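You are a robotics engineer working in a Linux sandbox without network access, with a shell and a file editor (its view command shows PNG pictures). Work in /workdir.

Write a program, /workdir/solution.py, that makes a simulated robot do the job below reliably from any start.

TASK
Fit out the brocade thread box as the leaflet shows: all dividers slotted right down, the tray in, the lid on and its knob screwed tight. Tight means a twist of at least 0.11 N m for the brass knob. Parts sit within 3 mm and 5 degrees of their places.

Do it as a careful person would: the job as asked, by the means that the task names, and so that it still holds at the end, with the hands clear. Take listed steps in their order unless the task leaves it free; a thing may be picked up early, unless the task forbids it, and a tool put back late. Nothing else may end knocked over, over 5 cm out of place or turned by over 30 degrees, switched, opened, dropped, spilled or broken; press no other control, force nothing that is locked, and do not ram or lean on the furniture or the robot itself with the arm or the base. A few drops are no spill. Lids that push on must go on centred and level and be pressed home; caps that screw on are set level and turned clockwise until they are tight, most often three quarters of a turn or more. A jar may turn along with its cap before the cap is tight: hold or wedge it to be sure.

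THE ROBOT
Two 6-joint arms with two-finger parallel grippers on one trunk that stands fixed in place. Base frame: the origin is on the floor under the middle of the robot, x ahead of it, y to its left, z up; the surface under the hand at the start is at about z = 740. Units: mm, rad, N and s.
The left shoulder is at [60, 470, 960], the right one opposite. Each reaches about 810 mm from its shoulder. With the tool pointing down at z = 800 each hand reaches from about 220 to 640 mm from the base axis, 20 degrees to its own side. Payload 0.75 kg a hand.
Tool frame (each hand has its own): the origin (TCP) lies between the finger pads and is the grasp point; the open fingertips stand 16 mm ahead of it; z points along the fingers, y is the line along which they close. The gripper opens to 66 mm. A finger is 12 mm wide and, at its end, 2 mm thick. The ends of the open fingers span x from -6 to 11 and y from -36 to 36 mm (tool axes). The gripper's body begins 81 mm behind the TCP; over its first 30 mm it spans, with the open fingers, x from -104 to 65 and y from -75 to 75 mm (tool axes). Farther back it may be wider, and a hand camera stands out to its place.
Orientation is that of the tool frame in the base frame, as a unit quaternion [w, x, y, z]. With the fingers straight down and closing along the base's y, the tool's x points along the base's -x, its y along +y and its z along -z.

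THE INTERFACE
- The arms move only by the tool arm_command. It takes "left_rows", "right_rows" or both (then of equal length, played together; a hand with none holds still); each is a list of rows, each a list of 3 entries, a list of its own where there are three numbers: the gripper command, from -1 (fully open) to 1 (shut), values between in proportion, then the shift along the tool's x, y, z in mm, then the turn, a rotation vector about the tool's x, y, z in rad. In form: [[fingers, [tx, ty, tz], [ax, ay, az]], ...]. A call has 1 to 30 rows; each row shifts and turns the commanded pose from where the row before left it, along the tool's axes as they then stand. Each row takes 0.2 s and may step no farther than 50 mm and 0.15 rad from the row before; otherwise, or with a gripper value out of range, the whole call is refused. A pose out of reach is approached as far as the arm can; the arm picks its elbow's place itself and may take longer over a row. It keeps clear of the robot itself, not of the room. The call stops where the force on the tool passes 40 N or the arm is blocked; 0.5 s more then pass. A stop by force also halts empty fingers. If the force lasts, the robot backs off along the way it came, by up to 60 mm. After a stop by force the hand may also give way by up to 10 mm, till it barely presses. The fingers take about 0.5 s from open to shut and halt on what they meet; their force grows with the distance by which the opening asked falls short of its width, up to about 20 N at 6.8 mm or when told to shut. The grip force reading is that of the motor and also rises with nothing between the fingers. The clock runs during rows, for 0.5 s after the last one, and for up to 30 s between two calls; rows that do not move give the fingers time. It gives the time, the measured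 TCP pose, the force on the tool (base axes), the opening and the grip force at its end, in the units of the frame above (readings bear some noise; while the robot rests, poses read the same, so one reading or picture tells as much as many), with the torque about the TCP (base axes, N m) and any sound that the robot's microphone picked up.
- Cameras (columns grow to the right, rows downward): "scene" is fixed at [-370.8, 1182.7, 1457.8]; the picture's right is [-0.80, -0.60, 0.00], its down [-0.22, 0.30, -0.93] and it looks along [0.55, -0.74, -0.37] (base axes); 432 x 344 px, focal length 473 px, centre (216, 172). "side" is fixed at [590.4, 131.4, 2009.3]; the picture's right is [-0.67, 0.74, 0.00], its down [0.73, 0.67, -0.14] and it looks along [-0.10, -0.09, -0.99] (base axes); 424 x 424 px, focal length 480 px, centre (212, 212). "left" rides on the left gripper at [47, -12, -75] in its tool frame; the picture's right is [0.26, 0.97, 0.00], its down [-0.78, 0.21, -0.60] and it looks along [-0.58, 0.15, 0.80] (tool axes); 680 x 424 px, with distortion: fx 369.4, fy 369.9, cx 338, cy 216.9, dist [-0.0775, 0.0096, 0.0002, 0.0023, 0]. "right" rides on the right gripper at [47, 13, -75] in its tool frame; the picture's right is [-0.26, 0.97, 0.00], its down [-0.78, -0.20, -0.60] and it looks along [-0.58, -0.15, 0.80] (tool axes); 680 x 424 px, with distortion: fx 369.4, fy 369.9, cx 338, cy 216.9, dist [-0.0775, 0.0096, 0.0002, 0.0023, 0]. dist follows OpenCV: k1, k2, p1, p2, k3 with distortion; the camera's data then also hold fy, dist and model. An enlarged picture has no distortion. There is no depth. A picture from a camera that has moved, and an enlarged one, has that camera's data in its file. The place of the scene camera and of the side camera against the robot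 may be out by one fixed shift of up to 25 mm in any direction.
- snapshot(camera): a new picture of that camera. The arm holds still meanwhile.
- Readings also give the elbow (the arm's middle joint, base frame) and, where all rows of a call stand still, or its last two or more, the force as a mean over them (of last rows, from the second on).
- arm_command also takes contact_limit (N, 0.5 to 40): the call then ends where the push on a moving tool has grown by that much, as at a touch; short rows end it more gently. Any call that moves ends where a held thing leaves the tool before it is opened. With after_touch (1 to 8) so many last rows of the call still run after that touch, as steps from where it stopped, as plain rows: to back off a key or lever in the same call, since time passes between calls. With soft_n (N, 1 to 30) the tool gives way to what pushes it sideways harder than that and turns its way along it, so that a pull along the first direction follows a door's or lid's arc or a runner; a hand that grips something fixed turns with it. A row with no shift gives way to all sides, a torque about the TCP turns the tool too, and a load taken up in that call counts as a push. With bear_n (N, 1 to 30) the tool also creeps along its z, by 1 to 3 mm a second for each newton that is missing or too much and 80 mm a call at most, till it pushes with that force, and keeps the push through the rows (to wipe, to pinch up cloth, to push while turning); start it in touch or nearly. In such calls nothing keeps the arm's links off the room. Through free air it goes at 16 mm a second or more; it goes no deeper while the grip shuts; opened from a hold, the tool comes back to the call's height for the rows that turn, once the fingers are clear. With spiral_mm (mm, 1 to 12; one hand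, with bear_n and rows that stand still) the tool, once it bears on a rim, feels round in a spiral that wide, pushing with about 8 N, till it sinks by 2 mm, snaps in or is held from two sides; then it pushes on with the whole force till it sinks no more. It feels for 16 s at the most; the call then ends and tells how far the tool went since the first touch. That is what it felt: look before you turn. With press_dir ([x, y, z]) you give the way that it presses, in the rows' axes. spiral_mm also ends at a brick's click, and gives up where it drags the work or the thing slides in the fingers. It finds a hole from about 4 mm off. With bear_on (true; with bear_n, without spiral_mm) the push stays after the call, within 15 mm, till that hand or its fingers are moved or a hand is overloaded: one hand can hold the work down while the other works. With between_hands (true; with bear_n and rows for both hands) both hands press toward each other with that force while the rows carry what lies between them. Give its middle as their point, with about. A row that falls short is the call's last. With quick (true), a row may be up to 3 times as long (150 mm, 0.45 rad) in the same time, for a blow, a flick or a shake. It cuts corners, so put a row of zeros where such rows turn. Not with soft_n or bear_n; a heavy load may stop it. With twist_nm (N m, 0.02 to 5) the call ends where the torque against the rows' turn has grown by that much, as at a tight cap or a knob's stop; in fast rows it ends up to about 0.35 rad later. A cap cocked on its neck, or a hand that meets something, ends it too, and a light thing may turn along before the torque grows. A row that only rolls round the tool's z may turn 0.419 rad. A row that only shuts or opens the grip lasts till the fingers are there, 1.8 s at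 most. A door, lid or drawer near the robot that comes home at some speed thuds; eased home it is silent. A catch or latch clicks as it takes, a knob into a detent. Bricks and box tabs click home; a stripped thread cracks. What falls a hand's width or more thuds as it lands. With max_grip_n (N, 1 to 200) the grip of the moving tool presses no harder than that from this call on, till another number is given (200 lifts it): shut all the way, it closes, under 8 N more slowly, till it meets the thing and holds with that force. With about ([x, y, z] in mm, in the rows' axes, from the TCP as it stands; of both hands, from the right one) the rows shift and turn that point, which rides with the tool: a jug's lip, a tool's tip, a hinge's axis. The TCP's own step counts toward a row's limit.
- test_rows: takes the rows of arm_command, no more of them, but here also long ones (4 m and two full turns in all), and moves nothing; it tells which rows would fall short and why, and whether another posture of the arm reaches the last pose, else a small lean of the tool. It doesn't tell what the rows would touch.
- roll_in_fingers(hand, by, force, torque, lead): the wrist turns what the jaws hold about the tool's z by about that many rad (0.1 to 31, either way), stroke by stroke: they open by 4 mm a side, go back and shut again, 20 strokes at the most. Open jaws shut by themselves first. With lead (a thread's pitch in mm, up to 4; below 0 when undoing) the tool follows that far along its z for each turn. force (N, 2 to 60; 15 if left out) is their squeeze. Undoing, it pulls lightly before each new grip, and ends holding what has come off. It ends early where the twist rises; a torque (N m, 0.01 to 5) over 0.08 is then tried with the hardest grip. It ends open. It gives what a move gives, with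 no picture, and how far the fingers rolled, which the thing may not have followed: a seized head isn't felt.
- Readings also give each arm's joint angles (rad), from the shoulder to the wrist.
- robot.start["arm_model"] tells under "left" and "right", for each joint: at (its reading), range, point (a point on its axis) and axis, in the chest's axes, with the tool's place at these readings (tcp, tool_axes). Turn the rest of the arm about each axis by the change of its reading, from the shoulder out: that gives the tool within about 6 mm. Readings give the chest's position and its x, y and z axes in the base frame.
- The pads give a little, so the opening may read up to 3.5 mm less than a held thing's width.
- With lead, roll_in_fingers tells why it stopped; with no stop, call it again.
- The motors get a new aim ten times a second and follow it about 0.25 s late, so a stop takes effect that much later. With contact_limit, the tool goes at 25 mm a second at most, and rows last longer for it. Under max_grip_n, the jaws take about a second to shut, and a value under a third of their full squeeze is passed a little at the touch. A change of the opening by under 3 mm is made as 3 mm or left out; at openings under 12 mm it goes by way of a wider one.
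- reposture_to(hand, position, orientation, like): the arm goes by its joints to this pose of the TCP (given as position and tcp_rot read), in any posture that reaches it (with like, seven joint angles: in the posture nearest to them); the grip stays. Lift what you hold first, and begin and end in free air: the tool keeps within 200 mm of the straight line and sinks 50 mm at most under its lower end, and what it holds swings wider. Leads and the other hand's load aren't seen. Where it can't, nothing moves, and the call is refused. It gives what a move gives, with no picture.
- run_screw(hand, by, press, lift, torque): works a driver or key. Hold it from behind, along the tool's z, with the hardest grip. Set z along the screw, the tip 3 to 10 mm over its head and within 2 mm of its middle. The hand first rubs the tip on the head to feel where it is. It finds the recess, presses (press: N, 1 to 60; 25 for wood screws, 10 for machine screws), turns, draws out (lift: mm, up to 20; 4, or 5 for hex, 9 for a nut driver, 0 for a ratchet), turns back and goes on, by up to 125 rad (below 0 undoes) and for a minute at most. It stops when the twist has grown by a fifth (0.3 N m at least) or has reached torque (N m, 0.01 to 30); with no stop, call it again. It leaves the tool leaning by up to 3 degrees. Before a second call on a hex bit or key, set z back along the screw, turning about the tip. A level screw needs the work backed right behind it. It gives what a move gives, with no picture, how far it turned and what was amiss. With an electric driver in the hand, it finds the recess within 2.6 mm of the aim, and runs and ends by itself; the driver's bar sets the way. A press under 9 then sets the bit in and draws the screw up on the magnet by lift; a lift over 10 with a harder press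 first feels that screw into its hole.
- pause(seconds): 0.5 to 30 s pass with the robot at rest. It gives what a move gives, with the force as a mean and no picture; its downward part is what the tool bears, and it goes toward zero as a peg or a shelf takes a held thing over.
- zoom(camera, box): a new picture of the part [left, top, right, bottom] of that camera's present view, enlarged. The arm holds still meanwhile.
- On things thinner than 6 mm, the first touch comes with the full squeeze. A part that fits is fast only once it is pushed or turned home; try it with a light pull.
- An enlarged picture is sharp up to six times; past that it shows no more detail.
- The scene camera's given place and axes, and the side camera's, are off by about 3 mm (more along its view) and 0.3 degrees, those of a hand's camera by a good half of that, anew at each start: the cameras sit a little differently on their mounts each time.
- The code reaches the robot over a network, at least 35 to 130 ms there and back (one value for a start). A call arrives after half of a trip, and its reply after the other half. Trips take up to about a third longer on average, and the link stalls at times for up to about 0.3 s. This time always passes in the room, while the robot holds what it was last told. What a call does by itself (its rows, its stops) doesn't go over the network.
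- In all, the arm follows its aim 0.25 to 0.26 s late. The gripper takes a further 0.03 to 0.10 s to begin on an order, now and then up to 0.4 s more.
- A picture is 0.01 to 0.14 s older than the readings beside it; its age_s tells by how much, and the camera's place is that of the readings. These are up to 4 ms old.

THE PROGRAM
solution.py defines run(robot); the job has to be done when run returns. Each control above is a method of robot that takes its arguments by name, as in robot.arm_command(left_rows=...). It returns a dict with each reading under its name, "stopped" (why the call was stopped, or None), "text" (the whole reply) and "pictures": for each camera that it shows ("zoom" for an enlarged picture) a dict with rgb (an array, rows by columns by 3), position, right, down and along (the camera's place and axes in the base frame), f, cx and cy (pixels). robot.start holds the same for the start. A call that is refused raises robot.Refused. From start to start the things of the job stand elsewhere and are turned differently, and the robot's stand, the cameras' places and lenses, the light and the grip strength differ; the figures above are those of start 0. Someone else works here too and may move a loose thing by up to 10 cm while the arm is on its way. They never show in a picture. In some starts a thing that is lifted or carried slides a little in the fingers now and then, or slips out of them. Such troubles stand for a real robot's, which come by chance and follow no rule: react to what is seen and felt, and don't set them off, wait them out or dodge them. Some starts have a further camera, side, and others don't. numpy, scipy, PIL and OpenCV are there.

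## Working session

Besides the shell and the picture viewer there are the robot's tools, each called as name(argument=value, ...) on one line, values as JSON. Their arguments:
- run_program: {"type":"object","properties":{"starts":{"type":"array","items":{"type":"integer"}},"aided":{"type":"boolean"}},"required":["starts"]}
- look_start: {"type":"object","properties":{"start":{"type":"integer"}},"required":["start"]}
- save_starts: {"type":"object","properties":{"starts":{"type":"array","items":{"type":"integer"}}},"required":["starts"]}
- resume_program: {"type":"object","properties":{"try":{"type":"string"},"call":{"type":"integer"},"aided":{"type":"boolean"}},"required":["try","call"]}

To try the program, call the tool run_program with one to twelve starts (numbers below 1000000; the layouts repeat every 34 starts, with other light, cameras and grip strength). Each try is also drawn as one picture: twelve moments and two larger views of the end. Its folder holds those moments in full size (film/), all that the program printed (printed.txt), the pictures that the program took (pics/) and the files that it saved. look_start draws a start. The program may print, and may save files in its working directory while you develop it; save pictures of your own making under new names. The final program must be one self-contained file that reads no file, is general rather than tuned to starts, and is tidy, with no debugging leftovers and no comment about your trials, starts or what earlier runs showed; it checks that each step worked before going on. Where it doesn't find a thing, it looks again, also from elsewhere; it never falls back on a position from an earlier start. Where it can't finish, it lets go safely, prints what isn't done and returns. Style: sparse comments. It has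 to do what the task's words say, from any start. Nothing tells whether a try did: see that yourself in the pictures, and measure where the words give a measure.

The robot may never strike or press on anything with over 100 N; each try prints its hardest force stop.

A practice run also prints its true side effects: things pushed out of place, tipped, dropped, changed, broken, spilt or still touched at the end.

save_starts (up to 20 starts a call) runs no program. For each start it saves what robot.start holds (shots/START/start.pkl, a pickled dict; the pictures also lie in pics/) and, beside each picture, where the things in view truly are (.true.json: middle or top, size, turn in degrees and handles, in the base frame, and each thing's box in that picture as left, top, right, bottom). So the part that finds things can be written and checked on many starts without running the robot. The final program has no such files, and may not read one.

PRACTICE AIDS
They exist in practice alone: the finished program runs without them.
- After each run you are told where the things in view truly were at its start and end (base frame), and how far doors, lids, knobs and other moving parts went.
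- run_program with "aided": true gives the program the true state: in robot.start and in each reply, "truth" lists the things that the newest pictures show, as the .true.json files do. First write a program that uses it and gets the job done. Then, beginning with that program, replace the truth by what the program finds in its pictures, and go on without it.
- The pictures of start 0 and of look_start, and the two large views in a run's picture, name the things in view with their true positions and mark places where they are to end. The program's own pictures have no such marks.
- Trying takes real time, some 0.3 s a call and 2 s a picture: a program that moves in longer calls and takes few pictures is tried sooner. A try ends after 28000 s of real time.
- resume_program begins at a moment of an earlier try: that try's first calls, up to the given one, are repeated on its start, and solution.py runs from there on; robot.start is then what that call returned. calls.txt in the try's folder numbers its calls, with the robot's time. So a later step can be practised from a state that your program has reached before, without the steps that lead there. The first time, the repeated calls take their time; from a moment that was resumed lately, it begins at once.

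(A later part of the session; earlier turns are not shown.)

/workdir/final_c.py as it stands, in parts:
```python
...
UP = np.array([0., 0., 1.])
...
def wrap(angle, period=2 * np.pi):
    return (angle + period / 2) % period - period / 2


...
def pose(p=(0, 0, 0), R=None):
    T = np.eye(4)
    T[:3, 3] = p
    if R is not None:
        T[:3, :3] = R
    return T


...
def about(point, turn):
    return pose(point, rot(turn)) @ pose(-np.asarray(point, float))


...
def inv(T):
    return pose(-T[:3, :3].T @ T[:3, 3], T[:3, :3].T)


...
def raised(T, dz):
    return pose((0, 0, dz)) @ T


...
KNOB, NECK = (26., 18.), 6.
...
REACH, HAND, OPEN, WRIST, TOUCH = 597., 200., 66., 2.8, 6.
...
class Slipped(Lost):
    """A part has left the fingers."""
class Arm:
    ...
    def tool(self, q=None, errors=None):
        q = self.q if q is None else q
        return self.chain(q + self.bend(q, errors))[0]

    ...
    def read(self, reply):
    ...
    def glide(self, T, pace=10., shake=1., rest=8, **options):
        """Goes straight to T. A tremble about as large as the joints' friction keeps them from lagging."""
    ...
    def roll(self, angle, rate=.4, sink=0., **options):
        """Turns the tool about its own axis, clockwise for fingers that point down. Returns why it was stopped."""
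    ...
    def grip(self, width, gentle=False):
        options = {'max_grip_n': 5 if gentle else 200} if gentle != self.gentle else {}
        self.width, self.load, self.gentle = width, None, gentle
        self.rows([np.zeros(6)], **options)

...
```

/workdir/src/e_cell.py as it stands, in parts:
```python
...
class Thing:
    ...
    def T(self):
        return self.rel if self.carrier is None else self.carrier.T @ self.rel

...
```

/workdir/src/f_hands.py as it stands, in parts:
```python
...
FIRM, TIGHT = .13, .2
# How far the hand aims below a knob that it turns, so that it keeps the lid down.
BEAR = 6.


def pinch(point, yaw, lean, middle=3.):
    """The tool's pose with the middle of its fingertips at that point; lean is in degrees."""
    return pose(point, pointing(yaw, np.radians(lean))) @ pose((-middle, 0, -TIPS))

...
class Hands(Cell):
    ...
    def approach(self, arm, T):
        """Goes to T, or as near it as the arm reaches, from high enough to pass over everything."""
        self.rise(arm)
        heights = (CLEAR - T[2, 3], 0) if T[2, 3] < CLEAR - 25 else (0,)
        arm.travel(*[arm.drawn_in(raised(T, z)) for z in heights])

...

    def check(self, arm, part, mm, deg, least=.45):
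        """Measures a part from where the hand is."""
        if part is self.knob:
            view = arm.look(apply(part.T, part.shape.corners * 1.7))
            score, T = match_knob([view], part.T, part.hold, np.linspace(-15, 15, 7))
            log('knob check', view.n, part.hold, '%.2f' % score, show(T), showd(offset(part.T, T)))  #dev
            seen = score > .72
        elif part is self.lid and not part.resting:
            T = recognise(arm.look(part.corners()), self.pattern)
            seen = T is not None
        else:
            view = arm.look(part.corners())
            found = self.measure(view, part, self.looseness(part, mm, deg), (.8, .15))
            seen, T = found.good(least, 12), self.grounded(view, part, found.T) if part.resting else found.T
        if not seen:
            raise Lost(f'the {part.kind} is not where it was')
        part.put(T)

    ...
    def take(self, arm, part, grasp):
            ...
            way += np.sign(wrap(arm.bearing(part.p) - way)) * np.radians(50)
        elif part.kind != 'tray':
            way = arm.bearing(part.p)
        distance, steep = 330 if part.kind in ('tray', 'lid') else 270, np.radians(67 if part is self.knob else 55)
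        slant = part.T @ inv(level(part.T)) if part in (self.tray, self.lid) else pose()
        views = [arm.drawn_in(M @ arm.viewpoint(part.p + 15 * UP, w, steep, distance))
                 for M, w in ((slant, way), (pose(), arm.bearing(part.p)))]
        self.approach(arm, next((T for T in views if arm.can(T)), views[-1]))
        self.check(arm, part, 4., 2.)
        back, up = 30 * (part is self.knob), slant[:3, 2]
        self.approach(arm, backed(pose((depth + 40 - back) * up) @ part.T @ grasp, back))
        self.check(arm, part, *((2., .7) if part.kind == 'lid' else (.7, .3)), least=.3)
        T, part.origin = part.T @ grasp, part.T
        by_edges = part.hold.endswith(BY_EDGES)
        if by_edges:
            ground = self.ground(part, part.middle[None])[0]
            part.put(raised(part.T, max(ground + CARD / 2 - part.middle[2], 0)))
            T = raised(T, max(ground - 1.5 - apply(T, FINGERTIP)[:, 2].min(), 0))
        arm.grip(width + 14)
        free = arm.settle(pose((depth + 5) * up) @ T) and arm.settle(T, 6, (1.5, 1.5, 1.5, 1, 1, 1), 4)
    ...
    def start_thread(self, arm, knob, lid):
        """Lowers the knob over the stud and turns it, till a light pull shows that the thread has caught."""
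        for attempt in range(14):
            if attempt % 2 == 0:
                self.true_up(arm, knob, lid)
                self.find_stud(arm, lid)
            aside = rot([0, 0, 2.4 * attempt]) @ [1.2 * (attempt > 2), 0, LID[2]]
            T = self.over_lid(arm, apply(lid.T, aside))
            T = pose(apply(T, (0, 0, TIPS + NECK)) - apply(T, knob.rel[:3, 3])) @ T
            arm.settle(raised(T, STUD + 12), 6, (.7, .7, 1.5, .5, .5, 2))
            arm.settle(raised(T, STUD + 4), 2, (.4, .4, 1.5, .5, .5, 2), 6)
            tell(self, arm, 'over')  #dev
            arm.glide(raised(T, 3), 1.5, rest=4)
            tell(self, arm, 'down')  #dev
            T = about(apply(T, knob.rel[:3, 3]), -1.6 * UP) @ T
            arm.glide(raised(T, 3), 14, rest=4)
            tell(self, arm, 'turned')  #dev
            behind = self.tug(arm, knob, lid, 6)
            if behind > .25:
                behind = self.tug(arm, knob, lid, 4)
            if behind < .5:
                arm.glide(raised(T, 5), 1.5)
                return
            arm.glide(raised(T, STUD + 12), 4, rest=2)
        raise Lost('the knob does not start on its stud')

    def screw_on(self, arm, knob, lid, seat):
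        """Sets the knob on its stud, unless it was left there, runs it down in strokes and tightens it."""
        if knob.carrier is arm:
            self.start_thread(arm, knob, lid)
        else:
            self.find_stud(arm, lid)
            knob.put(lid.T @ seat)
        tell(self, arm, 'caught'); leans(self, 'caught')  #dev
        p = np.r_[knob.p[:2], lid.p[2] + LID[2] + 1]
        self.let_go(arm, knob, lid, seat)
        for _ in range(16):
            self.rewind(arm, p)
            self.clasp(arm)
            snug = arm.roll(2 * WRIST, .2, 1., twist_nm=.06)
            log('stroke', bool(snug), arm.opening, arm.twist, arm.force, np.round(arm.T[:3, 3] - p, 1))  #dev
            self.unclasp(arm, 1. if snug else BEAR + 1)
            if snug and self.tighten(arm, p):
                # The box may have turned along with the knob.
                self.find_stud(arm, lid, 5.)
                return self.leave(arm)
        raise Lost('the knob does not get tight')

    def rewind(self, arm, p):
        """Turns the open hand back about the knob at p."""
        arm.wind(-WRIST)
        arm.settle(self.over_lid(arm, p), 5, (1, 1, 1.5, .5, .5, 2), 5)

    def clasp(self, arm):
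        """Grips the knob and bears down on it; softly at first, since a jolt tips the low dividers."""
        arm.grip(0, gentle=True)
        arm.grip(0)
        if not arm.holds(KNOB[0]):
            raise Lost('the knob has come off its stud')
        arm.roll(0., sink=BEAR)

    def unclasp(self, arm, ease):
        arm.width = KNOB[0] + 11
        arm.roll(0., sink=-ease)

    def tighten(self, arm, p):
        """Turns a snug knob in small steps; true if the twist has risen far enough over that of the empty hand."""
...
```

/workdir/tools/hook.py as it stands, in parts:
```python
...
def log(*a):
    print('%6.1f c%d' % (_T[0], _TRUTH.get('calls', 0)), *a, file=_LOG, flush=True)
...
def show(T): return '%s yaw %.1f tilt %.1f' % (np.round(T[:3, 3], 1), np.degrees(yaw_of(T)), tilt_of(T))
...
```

```bash
cd /workdir && python3 - <<'E'
import re,glob
for f in sorted(glob.glob('/workdir/runs/*/log.txt')):
    L=open(f).read().split('\n')
    ends=[l for l in L if 'LEANS end' in l]
    if not ends: continue
    i=[k for k,l in enumerate(L) if 'LEANS caught' in l or 'LEANS knob' in l]
    if not i: continue
    i=i[-1]
    def yaw(l):
        m=re.search(r'true \[(.*?)\] \S+ (\S+)',l); return (m.group(1),m.group(2)) if m else None
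    b=[yaw(l) for l in L[:i] if re.search(r'fit v\d+ lid',l) and 'true' in l]
    a=[yaw(l) for l in L[i:] if re.search(r'fit v\d+ lid',l) and 'true' in l]
    st=[l.split('stroke True')[1].split()[1] for l in L[i:] if 'stroke True' in l]
    ti=[l.split('] [')[-1] for l in L[i:] if ' tighten ' in l]
    print(f.split('/')[-2],L[i].split('LEANS')[1].split('] [')[0],ends[0].split('LEANS')[1].split('] [')[0],b[-1:] ,a[:1],st,ti[-1][-60:] if ti else '')
E
```

```text
049_start156  caught [0, 0, 1  end [0, 0, 1 [('393.0, 55.0', '-111.0')] [('394.0, 55.0', '-112.0')] ['-0.09'] 0.13 0.11 0.18 0.18 0.17 0.21 0.19 0.28]
049_start157  caught [0, 2, 0  end [0, 2, 4 [('344.0, 3.0', '-106.0')] [('345.0, 2.0', '-110.0')] ['-0.18'] 0.13 0.17 0.17 0.23 0.19 0.22]
049_start158  caught [0, 0, 0  end [0, 0, 0 [('369.0, 12.0', '-106.0')] [('371.0, 12.0', '-109.0')] ['-0.1'] 0.05 0.14 0.16 0.19 0.23 0.18 0.18]
049_start159  caught [0, 3, 0  end [0, 3, 0 [('334.0, -6.0', '-115.0')] [('334.0, -6.0', '-115.0')] ['-0.1'] 0.09 0.13 0.14 0.22 0.16 0.16 0.18 0.21]
049_start160  caught [0, 0, 0  end [0, 0, 0 [('348.0, 35.0', '-98.0')] [('349.0, 35.0', '-103.0')] ['-0.17'] -0.02  0.1   0.1   0.11  0.17  0.19  0.17  0.19  0.21  0.26]
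049_start161  caught [0, 0, 0  end [0, 3, 0 [('389.0, 44.0', '-106.0')] [('390.0, 43.0', '-111.0')] ['-0.17'] 0.14 0.13 0.15 0.18 0.19 0.2  0.18]
049_start163  caught [0, 0, 0  end [0, 0, 0 [('337.0, 18.0', '-101.0')] [('339.0, 19.0', '-106.0')] ['-0.08'] 0.19 0.16 0.18 0.15 0.23 0.23]
050_start162  caught [0, 0, 0  end [0, 0, 0 [('388.0, 36.0', '-107.0')] [('388.0, 35.0', '-108.0')] ['-0.15'] 0.13 0.12 0.13 0.15 0.21 0.2  0.19 0.3 ]
065_start164  caught [0, 0, 0  end [3, 0, 0 [('336.0, 35.0', '-90.0')] [('336.0, 34.0', '-91.0')] ['-0.08'] 0.11 0.15 0.06 0.04 0.12 0.18 0.21 0.18 0.21]
065_start166  caught [0, 1, 0  end [0, 1, 0 [('353.0, 13.0', '-109.0')] [('353.0, 14.0', '-110.0')] ['-0.15'] 0.18 0.17 0.2  0.2  0.22 0.21]
065_start167  caught [0, 0, 0  end [0, 0, 0 [('342.0, 23.0', '-98.0')] [('343.0, 23.0', '-103.0')] ['-0.13'] 0.12 0.21 0.16 0.24]
065_start168  caught [0, 0, 0  end [0, 0, 0 [('406.0, 37.0', '-106.0')] [('406.0, 37.0', '-107.0')] ['-0.18'] 0.02 0.09 0.14 0.18 0.21 0.18 0.2  0.19]
065_start170  caught [0, 0, 1  end [0, 0, 1 [('348.0, -13.0', '-110.0')] [('348.0, -14.0', '-112.0')] ['-0.11'] 0.11 0.11 0.15 0.17 0.15 0.21 0.21]
065_start171  caught [0, 1, 0  end [0, 1, 0 [('392.0, 48.0', '-106.0')] [('392.0, 46.0', '-106.0')] ['-0.2'] 0.2  0.18 0.16 0.39 0.38]
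065_start172  caught [1, 0, 0  end [0, 0, 0 [('419.0, 46.0', '-104.0')] [('419.0, 45.0', '-108.0')] ['-0.19'] 0.12 0.18 0.18 0.23 0.18 0.28]
065_start173  caught [0, 0, 1  end [0, 0, 1 [('346.0, -10.0', '-110.0')] [('346.0, -12.0', '-112.0')] ['-0.08']  0.15  0.2   0.18  0.12  0.08 -0.06  0.02  0.11  0.12  0.23]
065_start174  caught [0, 0, 0  end [0, 0, 6 [('375.0, 20.0', '-91.0')] [('376.0, 20.0', '-88.0')] ['-0.18'] 0.17 0.2  0.19 0.2  0.32 0.24]
065_start175  caught [0, 0, 0  end [2, 0, 0 [('387.0, 74.0', '-95.0')] [('387.0, 73.0', '-102.0')] ['-0.12'] 0.07 0.13 0.1  0.16 0.16 0.17 0.08 0.07 0.21 0.2  0.19]
074_start169  caught [  end [ [('344.0, 18.0', '-114.0')] [('345.0, 17.0', '-115.0')] ['-0.15'] 0.12 0.16 0.13 0.19 0.2  0.18 0.21 0.21]
077_start169  caught [  end [ [('345.0, 18.0', '-114.0')] [('345.0, 16.0', '-116.0')] ['-0.13'] 0.16 0.15 0.21 0.2  0.19 0.25]
078_start169  caught [  end [ [('345.0, 19.0', '-114.0')] [('346.0, 18.0', '-115.0')] ['-0.09'] 0.17 0.19 0.18 0.19 0.2  0.19]
079_start177  caught [0, 0, 0  end [0, 0, 0 [('337.0, -1.0', '-116.0')] [('339.0, 0.0', '-117.0')] ['-0.07'] 0.11 0.1  0.1  0.04 0.1  0.13 0.18 0.18 0.14 0.18 0.21 0.32]
079_start178  caught [0, 3, 5  end [0, 3, 4 [('351.0, 6.0', '-106.0')] [('352.0, 6.0', '-108.0')] ['-0.16'] 0.09 0.16 0.18 0.18 0.16 0.17 0.21]
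079_start179  caught [0, 0, 0  end [0, 0, 0 [('347.0, -6.0', '-117.0')] [('348.0, -6.0', '-126.0')] ['-0.18'] 0.14 0.13 0.18 0.25 0.13 0.19 0.16 0.3 ]
079_start180  caught [0, 0, 0  end [0, 0, 0 [('343.0, 3.0', '-116.0')] [('345.0, 2.0', '-117.0')] ['-0.12'] 0.13 0.17 0.15 0.16 0.2  0.21 0.29]
079_start181  caught [1, 1, 0  end [1, 0, 0 [('380.0, 21.0', '-113.0')] [('380.0, 20.0', '-115.0')] ['-0.08'] 0.11 0.12 0.14 0.14 0.2  0.19 0.18 0.4 ]
079_start182  caught [0, 0, 0  end [0, 0, 3 [('367.0, 15.0', '-113.0')] [('368.0, 14.0', '-114.0')] ['-0.17'] 0.13 0.07 0.13 0.16 0.21 0.21]
079_start184  caught [0, 0, 4  end [0, 0, 3 [('381.0, 86.0', '-89.0')] [('381.0, 87.0', '-91.0')] ['-0.13'] 0.11 0.13 0.18 0.19 0.22 0.19 0.31]
079_start185  caught [0, 0, 0  end [0, 0, 0 [('399.0, 56.0', '-92.0')] [('400.0, 55.0', '-93.0')] ['-0.1'] 0.02 0.05 0.04 0.12 0.1  0.15 0.15 0.18 0.17 0.17 0.28]
079_start186  caught [0, 0, 0  end [0, 0, 0 [('390.0, 39.0', '-108.0')] [('391.0, 39.0', '-110.0')] ['-0.11'] 0.11 0.13 0.17 0.16 0.19 0.17 0.22 0.2 ]
079_start187  caught [0, 0, 0  end [0, 0, 0 [('389.0, 36.0', '-109.0')] [('389.0, 36.0', '-109.0')] ['-0.15']  0.02 -0.01  0.07  0.08  0.2   0.21  0.22]
080_start176  caught [1, 0, 0  end [1, 0, 0 [('361.0, 15.0', '-107.0')] [('363.0, 13.0', '-108.0')] ['-0.21'] 0.2  0.17 0.16 0.21 0.17 0.11 0.1  0.05 0.01 0.11 0.11 0.15]
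080_start183  caught [0, 0, 1  end [0, 2, 0 [('395.0, 37.0', '-107.0')] [('396.0, 38.0', '-106.0')] ['-0.16'] -0.04  0.03  0.15  0.16  0.23  0.24]
080_start188  caught [0, 0, 0  end [0, 0, 0 [('363.0, 35.0', '-99.0')] [('365.0, 33.0', '-100.0')] ['-0.12'] 0.13 0.12 0.19 0.15 0.12 0.27 0.3 ]
080_start190  caught [0, 1, 0  end [0, 1, 0 [('402.0, 60.0', '-109.0')] [('403.0, 58.0', '-111.0')] ['-0.17'] 0.18 0.18 0.2  0.32 0.35]
080_start191  caught [0, 0, 0  end [0, 0, 0 [('365.0, 9.0', '-106.0')] [('367.0, 10.0', '-107.0')] ['-0.11'] 0.08 0.08 0.15 0.11 0.11 0.17 0.2  0.22 0.25]
080_start192  caught [0, 0, 0  end [0, 0, 0 [('364.0, 11.0', '-105.0')] [('366.0, 12.0', '-108.0')] ['-0.12'] 0.11 0.16 0.16 0.19 0.16 0.22 0.2 ]
080_start193  caught [0, 0, 0  end [0, 0, 0 [('335.0, -3.0', '-115.0')] [('336.0, -3.0', '-116.0')] ['-0.13'] 0.07 0.12 0.17 0.14 0.15 0.16 0.16 0.34]
080_start194  caught [0, 0, 0  end [0, 0, 0 [('350.0, -5.0', '-112.0')] [('352.0, -7.0', '-113.0')] ['-0.08'] 0.1  0.1  0.13 0.11 0.15 0.2  0.21 0.22]
080_start195  caught [0, 0, 2  end [0, 0, 2 [('408.0, 41.0', '-90.0')] [('409.0, 39.0', '-92.0')] ['-0.11'] 0.08 0.12 0.17 0.14 0.15 0.19 0.12 0.1  0.1  0.18 0.18]
080_start196  caught [0, 0, 0  end [0, 0, 0 [('379.0, 42.0', '-109.0')] [('380.0, 39.0', '-112.0')] ['-0.11'] 0.1  0.14 0.12 0.17 0.15 0.19 0.21 0.22]
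080_start197  caught [0, 0, 0  end [0, 2, 0 [('341.0, 17.0', '-113.0')] [('342.0, 17.0', '-113.0')] ['-0.08'] 0.08 0.12 0.12 0.14 0.16 0.13 0.21 0.17 0.21]
101_start201  caught [2, 0, 0  end [1, 0, 6 [('351.0, -6.0', '-114.0')] [('352.0, -6.0', '-115.0')] ['-0.16'] 0.17 0.19 0.2  0.21 0.26]
101_start206  caught [0, 0, 0  end [0, 0, 0 [('419.0, 44.0', '-108.0')] [('420.0, 42.0', '-110.0')] ['-0.09'] 0.06 0.11 0.12 0.14 0.13 0.12 0.22 0.16 0.19 0.28]
101_start208  caught [0, 1, 0  end [0, 1, 0 [('360.0, 8.0', '-111.0')] [('362.0, 9.0', '-112.0')] ['-0.01', '-0.13'] 0.12 0.21 0.14 0.15 0.15 0.04 0.14 0.18]
101_start209  caught [0, 0, 0  end [0, 0, 0 [('388.0, 84.0', '-94.0')] [('390.0, 81.0', '-94.0')] ['-0.16'] 0.02 0.06 0.01 0.09 0.1  0.11 0.16 0.18 0.21 0.24]
```

```bash
cd /workdir && cp -r src src_v15b && python3 - <<'E'
import re
p='src/f_hands.py'; s=open(p).read()
def rep(a,b):
    global s
    assert s.count(a)==1,(a,s.count(a)); s=s.replace(a,b)
rep("""# How far the hand aims below a knob that it turns, so that it keeps the lid down.
BEAR = 6.
""","""# How far the hand aims below a knob that it turns, so that it keeps the lid down.
BEAR = 6.
# The angle through which the knob runs freely down its stud.
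FREE_RUN = 33.
# The least share of its edges that a part has to show; the tray's are faint.
LEAST = {'tray': .36}
""")
rep("    def check(self, arm, part, mm, deg, least=.45):\n","    def check(self, arm, part, mm, deg, least):\n")
rep("        self.check(arm, part, 4., 2.)\n","        self.check(arm, part, 4., 2., .36 if part is self.tray and not part.resting else .45)\n")
rep("""# The least share of its edges that a part has to show; the tray's are faint.
LEAST = {'tray': .36}
""","")
rep("(.7, .3)), least=.3)","(.7, .3)), .3)")
rep("""                arm.glide(raised(T, 5), 1.5)
                return""","""                arm.glide(raised(T, 3), 1.5)
                return""")
rep("""        for _ in range(16):
            self.rewind(arm, p)
            self.clasp(arm)
            snug = arm.roll(2 * WRIST, .2, 1., twist_nm=.06)
""","""        for stroke in range(24):
            self.rewind(arm, p)
            self.clasp(arm)
            # The last turn is made slowly, lest the knob jerk the box as it meets the lid.
            share = 1 if stroke * 2 * WRIST < FREE_RUN else .45
            snug = arm.roll(2 * WRIST * share, .2 * share, share, twist_nm=.06)
""")
rep("""        arm.width = KNOB[0] + 11
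        arm.roll(0., sink=-ease)
""","""        arm.width = KNOB[0] + 11
        for _ in range(2):
            arm.roll(0., sink=-ease / 2)
""")
open(p,'w').write(s)
E
python3 -c "
print(int(abs(2*2.8*.45)/(.2*.45))+1, int(5.6/.2)+1, [k*5.6<33 for k in range(8)])"
grep -h "STOPPED.*torque grew" runs/0[4-9]*/log.txt runs/1*/log.txt | grep -o "row [0-9]*" | sort | uniq -c | sort -k3n | tr '\n' ';'
cat > exp_falls2.py <<'E'
CASES = [((-90, -70), -15), None, ((0, -90), 0), None, ((-70, -90), 10), None, ((-100, -85), -30), None]
_Job = Job
class Job(_Job):
    queue = None
    def hover(c, arm, p, T):
        if c.queue is None:
            k = int(abs(c.robot.start['left_position'][0] * 10 + c.robot.start['right_position'][1] * 30))
            c.queue = [x for x in [CASES[k % 8]] if x]
        if p is not c.tray or not c.queue:
            return _Job.hover(c, arm, p, T)
        shift, yaw = c.queue.pop(0)
        U = pose((*(c.box.T[:2, :2] @ shift), 0)) @ about(T[:3, 3], np.radians(yaw) * UP) @ T
        c.approach(arm, U @ inv(p.rel))
        log('DROP AT', shift, yaw, show(inv(c.box.T) @ p.T))
        arm.grip(arm.load + 8)
        arm.glide(raised(arm.tool(arm.goal), 30), 25, 0, 0)
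        arm.grip(0)
        raise Slipped('let go on purpose')

    def screw_on(c, arm, *a):
        real, last = arm.rows, [None]
        def rows(r, **o):
            reply = real(r, **o)
            try:
                t = reply.get('truth') or []
                g = lambda k: sorted([a for a in t if a['name'].startswith(k)], key=lambda a: a['centre'][1])
                b = g('brocade thread')
                e = ([a['tilt'] for a in g('low')], [int(round(wrap(a['yaw'] - b[0]['yaw'] - 90, 180))) for a in g('low')], b[0]['yaw']) if b else None
                if e != last[0]:
                    who = [f.name for f in _tb.extract_stack()[:-1] if f.name not in ('rows', 'follow', 'main', 'run', '<module>')][-3:]
                    log('EV', '/'.join(who), len(r), 'w%.0f' % arm.width, e, arm.twist)
                last[0] = e
            except Exception as x: log('EVERR', repr(x))
            return reply
        arm.rows = rows
        try: return _Job.screw_on(c, arm, *a)
        finally: del arm.rows
main = run
E
./mk.sh exp_falls2.py
```

```text
28 28 [True, True, True, True, True, True, False, False]
      1 row 2;      4 row 3;      1 row 4;      1 row 5;      1 row 8;     12 row 9;     16 row 10;      6 row 11;      6 row 12;      9 row 13;      9 row 14;      6 row 15;     12 row 16;      3 row 17;      2 row 18;      2 row 19;      1 row 20;      1 row 29;
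```

run_program(starts=[210,211,212,213,214,215,216,217,218,219,220,221], aided=true)

```text
start 210: the program ran to its end; ended at 1521 s after 783 calls; force stops 0; side effects: none; picture: runs/102_start210/film.png
truly, at the start (base frame, mm): low divider middle [415.0, 300.0, 757.0], turned -90.0 degrees; cross divider middle [455.0, 300.0, 766.0], turned -90.0 degrees; low divider middle [495.0, 300.0, 757.0], turned -90.0 degrees; cross divider middle [535.0, 300.0, 766.0], turned -90.0 degrees; long divider middle [575.0, 300.0, 766.0], turned -90.0 degrees; low divider middle [615.0, 300.0, 757.0], turned -90.0 degrees; cross divider middle [655.0, 300.0, 766.0], turned -90.0 degrees; long divider middle [695.0, 300.0, 766.0], turned -90.0 degrees; lift-out tray middle [457.0, -317.0, 759.0], turned 81.0 degrees; brocade lid middle [645.0, -220.0, 768.0], turned -92.0 degrees; brass knob middle [380.0, 1.0, 755.0], turned 113.0 degrees; brocade thread box middle [575.0, 40.0, 785.0], turned -90.0 degrees; cartonnage board middle [555.0, 40.0, 749.0], turned -90.0 degrees
truly, at the end (base frame, mm): low divider middle [401.0, -33.0, 804.0], turned 158.0 degrees; cross divider middle [400.0, -32.0, 770.0], turned -24.0 degrees; low divider middle [419.0, 10.0, 804.0], turned -24.0 degrees; cross divider middle [419.0, 11.0, 770.0], turned -23.0 degrees; long divider middle [399.0, 20.0, 770.0], turned -114.0 degrees; low divider middle [438.0, 53.0, 805.0], turned -26.0 degrees; cross divider middle [438.0, 54.0, 770.0], turned -23.0 degrees; long divider middle [439.0, 2.0, 770.0], turned -114.0 degrees; lift-out tray middle [419.0, 10.0, 803.0], turned 66.0 degrees; brocade lid middle [419.0, 10.0, 828.0], turned -114.0 degrees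; brass knob middle [419.0, 10.0, 838.0], turned -23.0 degrees
Looking for the tray again: let go on purpose.
All parts are fitted and the knob is tight.

start 211: the program ran to its end; ended at 1817 s after 908 calls; force stops 0; side effects: none; picture: runs/102_start211/film.png
truly, at the start (base frame, mm): low divider middle [315.0, 250.0, 757.0], turned -90.0 degrees; cross divider middle [355.0, 250.0, 766.0], turned -90.0 degrees; low divider middle [395.0, 250.0, 757.0], turned -90.0 degrees; cross divider middle [435.0, 250.0, 766.0], turned -90.0 degrees; long divider middle [475.0, 250.0, 766.0], turned -90.0 degrees; low divider middle [515.0, 250.0, 757.0], turned -90.0 degrees; cross divider middle [555.0, 250.0, 766.0], turned -90.0 degrees; long divider middle [595.0, 250.0, 766.0], turned -90.0 degrees; lift-out tray middle [352.0, -357.0, 759.0], turned 72.0 degrees; brocade lid middle [545.0, -270.0, 768.0], turned -92.0 degrees; brass knob middle [275.0, -155.0, 755.0], turned -25.0 degrees; brocade thread box middle [475.0, -10.0, 785.0], turned -90.0 degrees; cartonnage board middle [455.0, -10.0, 749.0], turned -90.0 degrees
truly, at the end (base frame, mm): low divider middle [315.0, -39.0, 804.0], turned -26.0 degrees; cross divider middle [316.0, -40.0, 770.0], turned -26.0 degrees; low divider middle [335.0, 3.0, 804.0], turned -26.0 degrees; cross divider middle [336.0, 2.0, 770.0], turned -26.0 degrees; long divider middle [317.0, 12.0, 770.0], turned -116.0 degrees; low divider middle [356.0, 46.0, 804.0], turned -28.0 degrees; cross divider middle [357.0, 45.0, 770.0], turned -26.0 degrees; long divider middle [356.0, -7.0, 770.0], turned -116.0 degrees; lift-out tray middle [335.0, 3.0, 803.0], turned 64.0 degrees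; brocade lid middle [337.0, 3.0, 828.0], turned -116.0 degrees; brass knob middle [337.0, 3.0, 838.0], turned 33.0 degrees
All parts are fitted and the knob is tight.

start 212: the program ran to its end; ended at 1815 s after 872 calls; force stops 0; side effects: none; picture: runs/102_start212/film.png
truly, at the start (base frame, mm): low divider middle [415.0, 200.0, 757.0], turned -90.0 degrees; cross divider middle [455.0, 200.0, 766.0], turned -90.0 degrees; low divider middle [495.0, 200.0, 757.0], turned -90.0 degrees; cross divider middle [535.0, 200.0, 766.0], turned -90.0 degrees; long divider middle [575.0, 200.0, 766.0], turned -90.0 degrees; low divider middle [615.0, 200.0, 757.0], turned -90.0 degrees; cross divider middle [655.0, 200.0, 766.0], turned -90.0 degrees; long divider middle [695.0, 200.0, 766.0], turned -90.0 degrees; lift-out tray middle [465.0, -320.0, 759.0], turned -87.0 degrees; brocade lid middle [645.0, -320.0, 768.0], turned -92.0 degrees; brass knob middle [371.0, -111.0, 755.0], turned 158.0 degrees; brocade thread box middle [575.0, -60.0, 785.0], turned -90.0 degrees; cartonnage board middle [555.0, -60.0, 749.0], turned -90.0 degrees
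truly, at the end (base frame, mm): low divider middle [403.0, -47.0, 804.0], turned -23.0 degrees; cross divider middle [402.0, -46.0, 770.0], turned -24.0 degrees; low divider middle [421.0, -3.0, 805.0], turned -23.0 degrees; cross divider middle [420.0, -3.0, 770.0], turned -24.0 degrees; long divider middle [401.0, 6.0, 770.0], turned -113.0 degrees; low divider middle [439.0, 39.0, 804.0], turned -23.0 degrees; cross divider middle [439.0, 40.0, 770.0], turned -24.0 degrees; long divider middle [440.0, -11.0, 770.0], turned -113.0 degrees; lift-out tray middle [421.0, -4.0, 803.0], turned -113.0 degrees; brocade lid middle [420.0, -3.0, 828.0], turned -114.0 degrees; brass knob middle [420.0, -3.0, 838.0], turned 22.0 degrees
Looking for the tray again: let go on purpose.
All parts are fitted and the knob is tight.

start 213: the program ran to its end; ended at 1813 s after 897 calls; force stops 0; side effects: none; picture: runs/102_start213/film.png
truly, at the start (base frame, mm): low divider middle [315.0, 300.0, 757.0], turned -90.0 degrees; cross divider middle [355.0, 300.0, 766.0], turned -90.0 degrees; low divider middle [395.0, 300.0, 757.0], turned -90.0 degrees; cross divider middle [435.0, 300.0, 766.0], turned -90.0 degrees; long divider middle [475.0, 300.0, 766.0], turned -90.0 degrees; low divider middle [515.0, 300.0, 757.0], turned -90.0 degrees; cross divider middle [555.0, 300.0, 766.0], turned -90.0 degrees; long divider middle [595.0, 300.0, 766.0], turned -90.0 degrees; lift-out tray middle [352.0, -239.0, 759.0], turned -106.0 degrees; brocade lid middle [545.0, -220.0, 768.0], turned -92.0 degrees; brass knob middle [322.0, -47.0, 755.0], turned -151.0 degrees; brocade thread box middle [475.0, 40.0, 785.0], turned -90.0 degrees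; cartonnage board middle [455.0, 40.0, 749.0], turned -90.0 degrees
truly, at the end (base frame, mm): low divider middle [336.0, -53.0, 804.0], turned 156.0 degrees; cross divider middle [336.0, -53.0, 770.0], turned 158.0 degrees; low divider middle [355.0, -10.0, 804.0], turned -24.0 degrees; cross divider middle [355.0, -10.0, 770.0], turned -23.0 degrees; long divider middle [335.0, -2.0, 770.0], turned -113.0 degrees; low divider middle [373.0, 33.0, 805.0], turned -23.0 degrees; cross divider middle [374.0, 33.0, 770.0], turned -23.0 degrees; long divider middle [375.0, -18.0, 770.0], turned -113.0 degrees; lift-out tray middle [355.0, -9.0, 803.0], turned -113.0 degrees; brocade lid middle [355.0, -10.0, 828.0], turned -114.0 degrees; brass knob middle [355.0, -10.0, 838.0], turned 101.0 degrees
Looking for the low again: a part slipped out of the left hand.
All parts are fitted and the knob is tight.

start 214: the program ran to its end; ended at 1546 s after 790 calls; force stops 0; side effects: none; picture: runs/102_start214/film.png
truly, at the start (base frame, mm): low divider middle [315.0, 250.0, 757.0], turned -90.0 degrees; cross divider middle [355.0, 250.0, 766.0], turned -90.0 degrees; low divider middle [395.0, 250.0, 757.0], turned -90.0 degrees; cross divider middle [435.0, 250.0, 766.0], turned -90.0 degrees; long divider middle [475.0, 250.0, 766.0], turned -90.0 degrees; low divider middle [515.0, 250.0, 757.0], turned -90.0 degrees; cross divider middle [555.0, 250.0, 766.0], turned -90.0 degrees; long divider middle [595.0, 250.0, 766.0], turned -90.0 degrees; lift-out tray middle [336.0, -271.0, 759.0], turned -102.0 degrees; brocade lid middle [545.0, -270.0, 768.0], turned -92.0 degrees; brass knob middle [314.0, -63.0, 755.0],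 turned 37.0 degrees; brocade thread box middle [475.0, -10.0, 785.0], turned -90.0 degrees; cartonnage board middle [455.0, -10.0, 749.0], turned -90.0 degrees
truly, at the end (base frame, mm): low divider middle [335.0, -48.0, 805.0], turned -26.0 degrees; cross divider middle [335.0, -48.0, 770.0], turned -26.0 degrees; low divider middle [356.0, -6.0, 804.0], turned -27.0 degrees; cross divider middle [355.0, -6.0, 770.0], turned -26.0 degrees; long divider middle [336.0, 3.0, 770.0], turned -116.0 degrees; low divider middle [377.0, 36.0, 804.0], turned -27.0 degrees; cross divider middle [376.0, 36.0, 770.0], turned -26.0 degrees; long divider middle [375.0, -16.0, 770.0], turned -116.0 degrees; lift-out tray middle [356.0, -6.0, 803.0], turned -116.0 degrees; brocade lid middle [355.0, -6.0, 828.0], turned -117.0 degrees; brass knob middle [355.0, -6.0, 838.0], turned -90.0 degrees
All parts are fitted and the knob is tight.

start 215: the program ran to its end; ended at 1539 s after 758 calls; force stops 0; side effects: none; picture: runs/102_start215/film.png
truly, at the start (base frame, mm): low divider middle [365.0, 300.0, 757.0], turned -90.0 degrees; cross divider middle [405.0, 300.0, 766.0], turned -90.0 degrees; low divider middle [445.0, 300.0, 757.0], turned -90.0 degrees; cross divider middle [485.0, 300.0, 766.0], turned -90.0 degrees; long divider middle [525.0, 300.0, 766.0], turned -90.0 degrees; low divider middle [565.0, 300.0, 757.0], turned -90.0 degrees; cross divider middle [605.0, 300.0, 766.0], turned -90.0 degrees; long divider middle [645.0, 300.0, 766.0], turned -90.0 degrees; lift-out tray middle [407.0, -208.0, 759.0], turned 77.0 degrees; brocade lid middle [595.0, -220.0, 768.0], turned -92.0 degrees; brass knob middle [334.0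, -16.0, 755.0], turned -25.0 degrees; brocade thread box middle [525.0, 40.0, 785.0], turned -90.0 degrees; cartonnage board middle [505.0, 40.0, 749.0], turned -90.0 degrees
truly, at the end (base frame, mm): low divider middle [363.0, -25.0, 804.0], turned 157.0 degrees; cross divider middle [363.0, -24.0, 770.0], turned -24.0 degrees; low divider middle [382.0, 18.0, 804.0], turned -23.0 degrees; cross divider middle [382.0, 19.0, 770.0], turned -24.0 degrees; long divider middle [362.0, 27.0, 770.0], turned -114.0 degrees; low divider middle [401.0, 61.0, 804.0], turned -23.0 degrees; cross divider middle [400.0, 61.0, 770.0], turned -24.0 degrees; long divider middle [401.0, 10.0, 770.0], turned -114.0 degrees; lift-out tray middle [382.0, 18.0, 803.0], turned 67.0 degrees; brocade lid middle [383.0, 18.0, 828.0], turned -114.0 degrees; brass knob middle [383.0, 18.0, 838.0], turned -170.0 degrees
All parts are fitted and the knob is tight.

start 216: the program ran to its end; ended at 1607 s after 813 calls; force stops 0; side effects: none; picture: runs/102_start216/film.png
truly, at the start (base frame, mm): low divider middle [365.0, 300.0, 757.0], turned -90.0 degrees; cross divider middle [405.0, 300.0, 766.0], turned -90.0 degrees; low divider middle [445.0, 300.0, 757.0], turned -90.0 degrees; cross divider middle [485.0, 300.0, 766.0], turned -90.0 degrees; long divider middle [525.0, 300.0, 766.0], turned -90.0 degrees; low divider middle [565.0, 300.0, 757.0], turned -90.0 degrees; cross divider middle [605.0, 300.0, 766.0], turned -90.0 degrees; long divider middle [645.0, 300.0, 766.0], turned -90.0 degrees; lift-out tray middle [389.0, -263.0, 759.0], turned 112.0 degrees; brocade lid middle [595.0, -220.0, 768.0], turned -92.0 degrees; brass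 knob middle [349.0, -36.0, 755.0], turned 112.0 degrees; brocade thread box middle [525.0, 40.0, 785.0], turned -90.0 degrees; cartonnage board middle [505.0, 40.0, 749.0], turned -90.0 degrees
truly, at the end (base frame, mm): low divider middle [366.0, -44.0, 804.0], turned 156.0 degrees; cross divider middle [367.0, -43.0, 770.0], turned 156.0 degrees; low divider middle [386.0, -1.0, 804.0], turned -24.0 degrees; cross divider middle [386.0, 0.0, 770.0], turned -24.0 degrees; long divider middle [367.0, 9.0, 770.0], turned -115.0 degrees; low divider middle [406.0, 42.0, 804.0], turned -24.0 degrees; cross divider middle [406.0, 42.0, 770.0], turned -24.0 degrees; long divider middle [406.0, -9.0, 770.0], turned -115.0 degrees; lift-out tray middle [386.0, -1.0, 803.0], turned 65.0 degrees; brocade lid middle [386.0, -1.0, 828.0], turned -115.0 degrees; brass knob middle [386.0, -1.0, 838.0], turned -4.0 degrees
Looking for the tray again: let go on purpose.
All parts are fitted and the knob is tight.

start 217: the program ran to its end; ended at 824 s after 424 calls; force stops 0; side effects: none; picture: runs/102_start217/film.png
truly, at the start (base frame, mm): low divider middle [465.0, 300.0, 757.0], turned -90.0 degrees; cross divider middle [505.0, 300.0, 766.0], turned -90.0 degrees; low divider middle [545.0, 300.0, 757.0], turned -90.0 degrees; cross divider middle [585.0, 300.0, 766.0], turned -90.0 degrees; long divider middle [625.0, 300.0, 766.0], turned -90.0 degrees; low divider middle [665.0, 300.0, 757.0], turned -90.0 degrees; cross divider middle [705.0, 300.0, 766.0], turned -90.0 degrees; long divider middle [745.0, 300.0, 766.0], turned -90.0 degrees; lift-out tray middle [505.0, -284.0, 759.0], turned -113.0 degrees; brocade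 lid middle [695.0, -220.0, 768.0], turned -92.0 degrees; brass knob middle [425.0, 10.0, 755.0], turned -135.0 degrees; brocade thread box middle [625.0, 40.0, 785.0], turned -90.0 degrees; cartonnage board middle [605.0, 40.0, 749.0], turned -90.0 degrees
truly, at the end (base frame, mm): low divider middle [461.0, 309.0, 757.0], turned -90.0 degrees; cross divider middle [459.0, -52.0, 770.0], turned 154.0 degrees; low divider middle [542.0, 309.0, 757.0], turned -90.0 degrees; cross divider middle [479.0, -10.0, 770.0], turned -25.0 degrees; long divider middle [459.0, 0.0, 770.0], turned -115.0 degrees; low divider middle [661.0, 309.0, 757.0], turned -90.0 degrees; cross divider middle [499.0, 33.0, 770.0], turned -25.0 degrees; long divider middle [498.0, -18.0, 770.0], turned -115.0 degrees; lift-out tray middle [577.0, -72.0, 799.0], turned -115.0 degrees; brocade lid middle [691.0, -212.0, 768.0], turned -92.0 degrees; brass knob middle [468.0, 186.0, 755.0], turned -133.0 degrees
Looking for the tray again: let go on purpose.
Stopped: the tray is out of reach
Not fitted: tray, low, low, low, lid, knob

start 218: the program ran to its end; ended at 1160 s after 535 calls; force stops 0; side effects: tbox tray is still touched; picture: runs/102_start218/film.png
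truly, at the start (base frame, mm): low divider middle [465.0, 300.0, 757.0], turned -90.0 degrees; cross divider middle [505.0, 300.0, 766.0], turned -90.0 degrees; low divider middle [545.0, 300.0, 757.0], turned -90.0 degrees; cross divider middle [585.0, 300.0, 766.0], turned -90.0 degrees; long divider middle [625.0, 300.0, 766.0], turned -90.0 degrees; low divider middle [665.0, 300.0, 757.0], turned -90.0 degrees; cross divider middle [705.0, 300.0, 766.0], turned -90.0 degrees; long divider middle [745.0, 300.0, 766.0], turned -90.0 degrees; lift-out tray middle [492.0, -235.0, 759.0], turned 88.0 degrees; brocade lid middle [695.0, -220.0, 768.0], turned -92.0 degrees; brass knob middle [459.0, -69.0, 755.0], turned -18.0 degrees; brocade thread box middle [625.0, 40.0, 785.0], turned -90.0 degrees; cartonnage board middle [605.0, 40.0, 749.0], turned -90.0 degrees
truly, at the end (base frame, mm): low divider middle [463.0, 298.0, 757.0], turned -89.0 degrees; cross divider middle [466.0, 51.0, 770.0], turned -12.0 degrees; low divider middle [542.0, 300.0, 757.0], turned -89.0 degrees; cross divider middle [474.0, 98.0, 770.0], turned -11.0 degrees; long divider middle [453.0, 102.0, 770.0], turned -100.0 degrees; low divider middle [663.0, 302.0, 757.0], turned -89.0 degrees; cross divider middle [483.0, 143.0, 770.0], turned -11.0 degrees; long divider middle [496.0, 93.0, 770.0], turned -100.0 degrees; lift-out tray middle [256.0, -417.0, 981.0], turned -8.0 degrees; brocade lid middle [703.0, -217.0, 768.0], turned -91.0 degrees; brass knob middle [547.0, 412.0, 755.0], turned 108.0 degrees
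Looking for the tray again: let go on purpose.
Stopped: the tray was not found again
Not fitted: tray, low, low, low, lid, knob

start 219: the program ran to its end; ended at 1600 s after 782 calls; force stops 0; side effects: none; picture: runs/102_start219/film.png
truly, at the start (base frame, mm): low divider middle [465.0, 300.0, 757.0], turned -90.0 degrees; cross divider middle [505.0, 300.0, 766.0], turned -90.0 degrees; low divider middle [545.0, 300.0, 757.0], turned -90.0 degrees; cross divider middle [585.0, 300.0, 766.0], turned -90.0 degrees; long divider middle [625.0, 300.0, 766.0], turned -90.0 degrees; low divider middle [665.0, 300.0, 757.0], turned -90.0 degrees; cross divider middle [705.0, 300.0, 766.0], turned -90.0 degrees; long divider middle [745.0, 300.0, 766.0], turned -90.0 degrees; lift-out tray middle [495.0, -316.0, 759.0], turned 90.0 degrees; brocade lid middle [695.0, -220.0, 768.0], turned -92.0 degrees; brass knob middle [453.0, -65.0, 755.0], turned 70.0 degrees; brocade thread box middle [625.0, 40.0, 785.0], turned -90.0 degrees; cartonnage board middle [605.0, 40.0, 749.0], turned -90.0 degrees
truly, at the end (base frame, mm): low divider middle [465.0, 40.0, 804.0], turned -13.0 degrees; cross divider middle [466.0, 40.0, 770.0], turned -13.0 degrees; low divider middle [476.0, 86.0, 804.0], turned -13.0 degrees; cross divider middle [476.0, 86.0, 770.0], turned -13.0 degrees; long divider middle [455.0, 91.0, 770.0], turned -103.0 degrees; low divider middle [486.0, 131.0, 804.0], turned -13.0 degrees; cross divider middle [487.0, 132.0, 770.0], turned -13.0 degrees; long divider middle [498.0, 81.0, 770.0], turned -103.0 degrees; lift-out tray middle [476.0, 85.0, 803.0], turned 77.0 degrees; brocade lid middle [477.0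, 86.0, 828.0], turned -103.0 degrees; brass knob middle [477.0, 86.0, 838.0], turned 30.0 degrees
All parts are fitted and the knob is tight.

start 220: the program ran to its end; ended at 1641 s after 825 calls; force stops 0; side effects: none; picture: runs/102_start220/film.png
truly, at the start (base frame, mm): low divider middle [415.0, 250.0, 757.0], turned -90.0 degrees; cross divider middle [455.0, 250.0, 766.0], turned -90.0 degrees; low divider middle [495.0, 250.0, 757.0], turned -90.0 degrees; cross divider middle [535.0, 250.0, 766.0], turned -90.0 degrees; long divider middle [575.0, 250.0, 766.0], turned -90.0 degrees; low divider middle [615.0, 250.0, 757.0], turned -90.0 degrees; cross divider middle [655.0, 250.0, 766.0], turned -90.0 degrees; long divider middle [695.0, 250.0, 766.0], turned -90.0 degrees; lift-out tray middle [448.0, -307.0, 759.0], turned 66.0 degrees; brocade lid middle [645.0, -270.0, 768.0], turned -92.0 degrees; brass knob middle [402.0, -36.0, 755.0], turned -104.0 degrees; brocade thread box middle [575.0, -10.0, 785.0], turned -90.0 degrees; cartonnage board middle [555.0, -10.0, 749.0], turned -90.0 degrees
truly, at the end (base frame, mm): low divider middle [414.0, -28.0, 804.0], turned -23.0 degrees; cross divider middle [414.0, -29.0, 770.0], turned -22.0 degrees; low divider middle [431.0, 16.0, 804.0], turned -22.0 degrees; cross divider middle [431.0, 15.0, 770.0], turned -22.0 degrees; long divider middle [411.0, 23.0, 770.0], turned -112.0 degrees; low divider middle [449.0, 60.0, 804.0], turned -19.0 degrees; cross divider middle [449.0, 59.0, 770.0], turned -22.0 degrees; long divider middle [451.0, 7.0, 770.0], turned -112.0 degrees; lift-out tray middle [431.0, 16.0, 803.0], turned 68.0 degrees; brocade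 lid middle [431.0, 15.0, 828.0], turned -112.0 degrees; brass knob middle [431.0, 15.0, 838.0], turned 97.0 degrees
All parts are fitted and the knob is tight.

start 221: the program ran to its end; ended at 1870 s after 920 calls; force stops 0; side effects: none; picture: runs/102_start221/film.png
truly, at the start (base frame, mm): low divider middle [415.0, 350.0, 757.0], turned -90.0 degrees; cross divider middle [455.0, 350.0, 766.0], turned -90.0 degrees; low divider middle [495.0, 350.0, 757.0], turned -90.0 degrees; cross divider middle [535.0, 350.0, 766.0], turned -90.0 degrees; long divider middle [575.0, 350.0, 766.0], turned -90.0 degrees; low divider middle [615.0, 350.0, 757.0], turned -90.0 degrees; cross divider middle [655.0, 350.0, 766.0], turned -90.0 degrees; long divider middle [695.0, 350.0, 766.0], turned -90.0 degrees; lift-out tray middle [451.0, -165.0, 759.0], turned -176.0 degrees; brocade lid middle [645.0, -170.0, 768.0], turned -92.0 degrees; brass knob middle [393.0, 8.0, 755.0], turned 88.0 degrees; brocade thread box middle [575.0, 90.0, 785.0], turned -90.0 degrees; cartonnage board middle [555.0, 90.0, 749.0], turned -90.0 degrees
truly, at the end (base frame, mm): low divider middle [399.0, -4.0, 804.0], turned 154.0 degrees; cross divider middle [398.0, -5.0, 770.0], turned -26.0 degrees; low divider middle [420.0, 38.0, 804.0], turned -27.0 degrees; cross divider middle [419.0, 37.0, 770.0], turned -26.0 degrees; long divider middle [400.0, 46.0, 770.0], turned -116.0 degrees; low divider middle [440.0, 80.0, 805.0], turned -24.0 degrees; cross divider middle [439.0, 79.0, 770.0], turned -26.0 degrees; long divider middle [438.0, 27.0, 770.0], turned -116.0 degrees; lift-out tray middle [419.0, 38.0, 803.0], turned -116.0 degrees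; brocade lid middle [419.0, 38.0, 828.0], turned -117.0 degrees; brass knob middle [419.0, 38.0, 838.0], turned 65.0 degrees
Looking for the tray again: let go on purpose.
All parts are fitted and the knob is tight.
```

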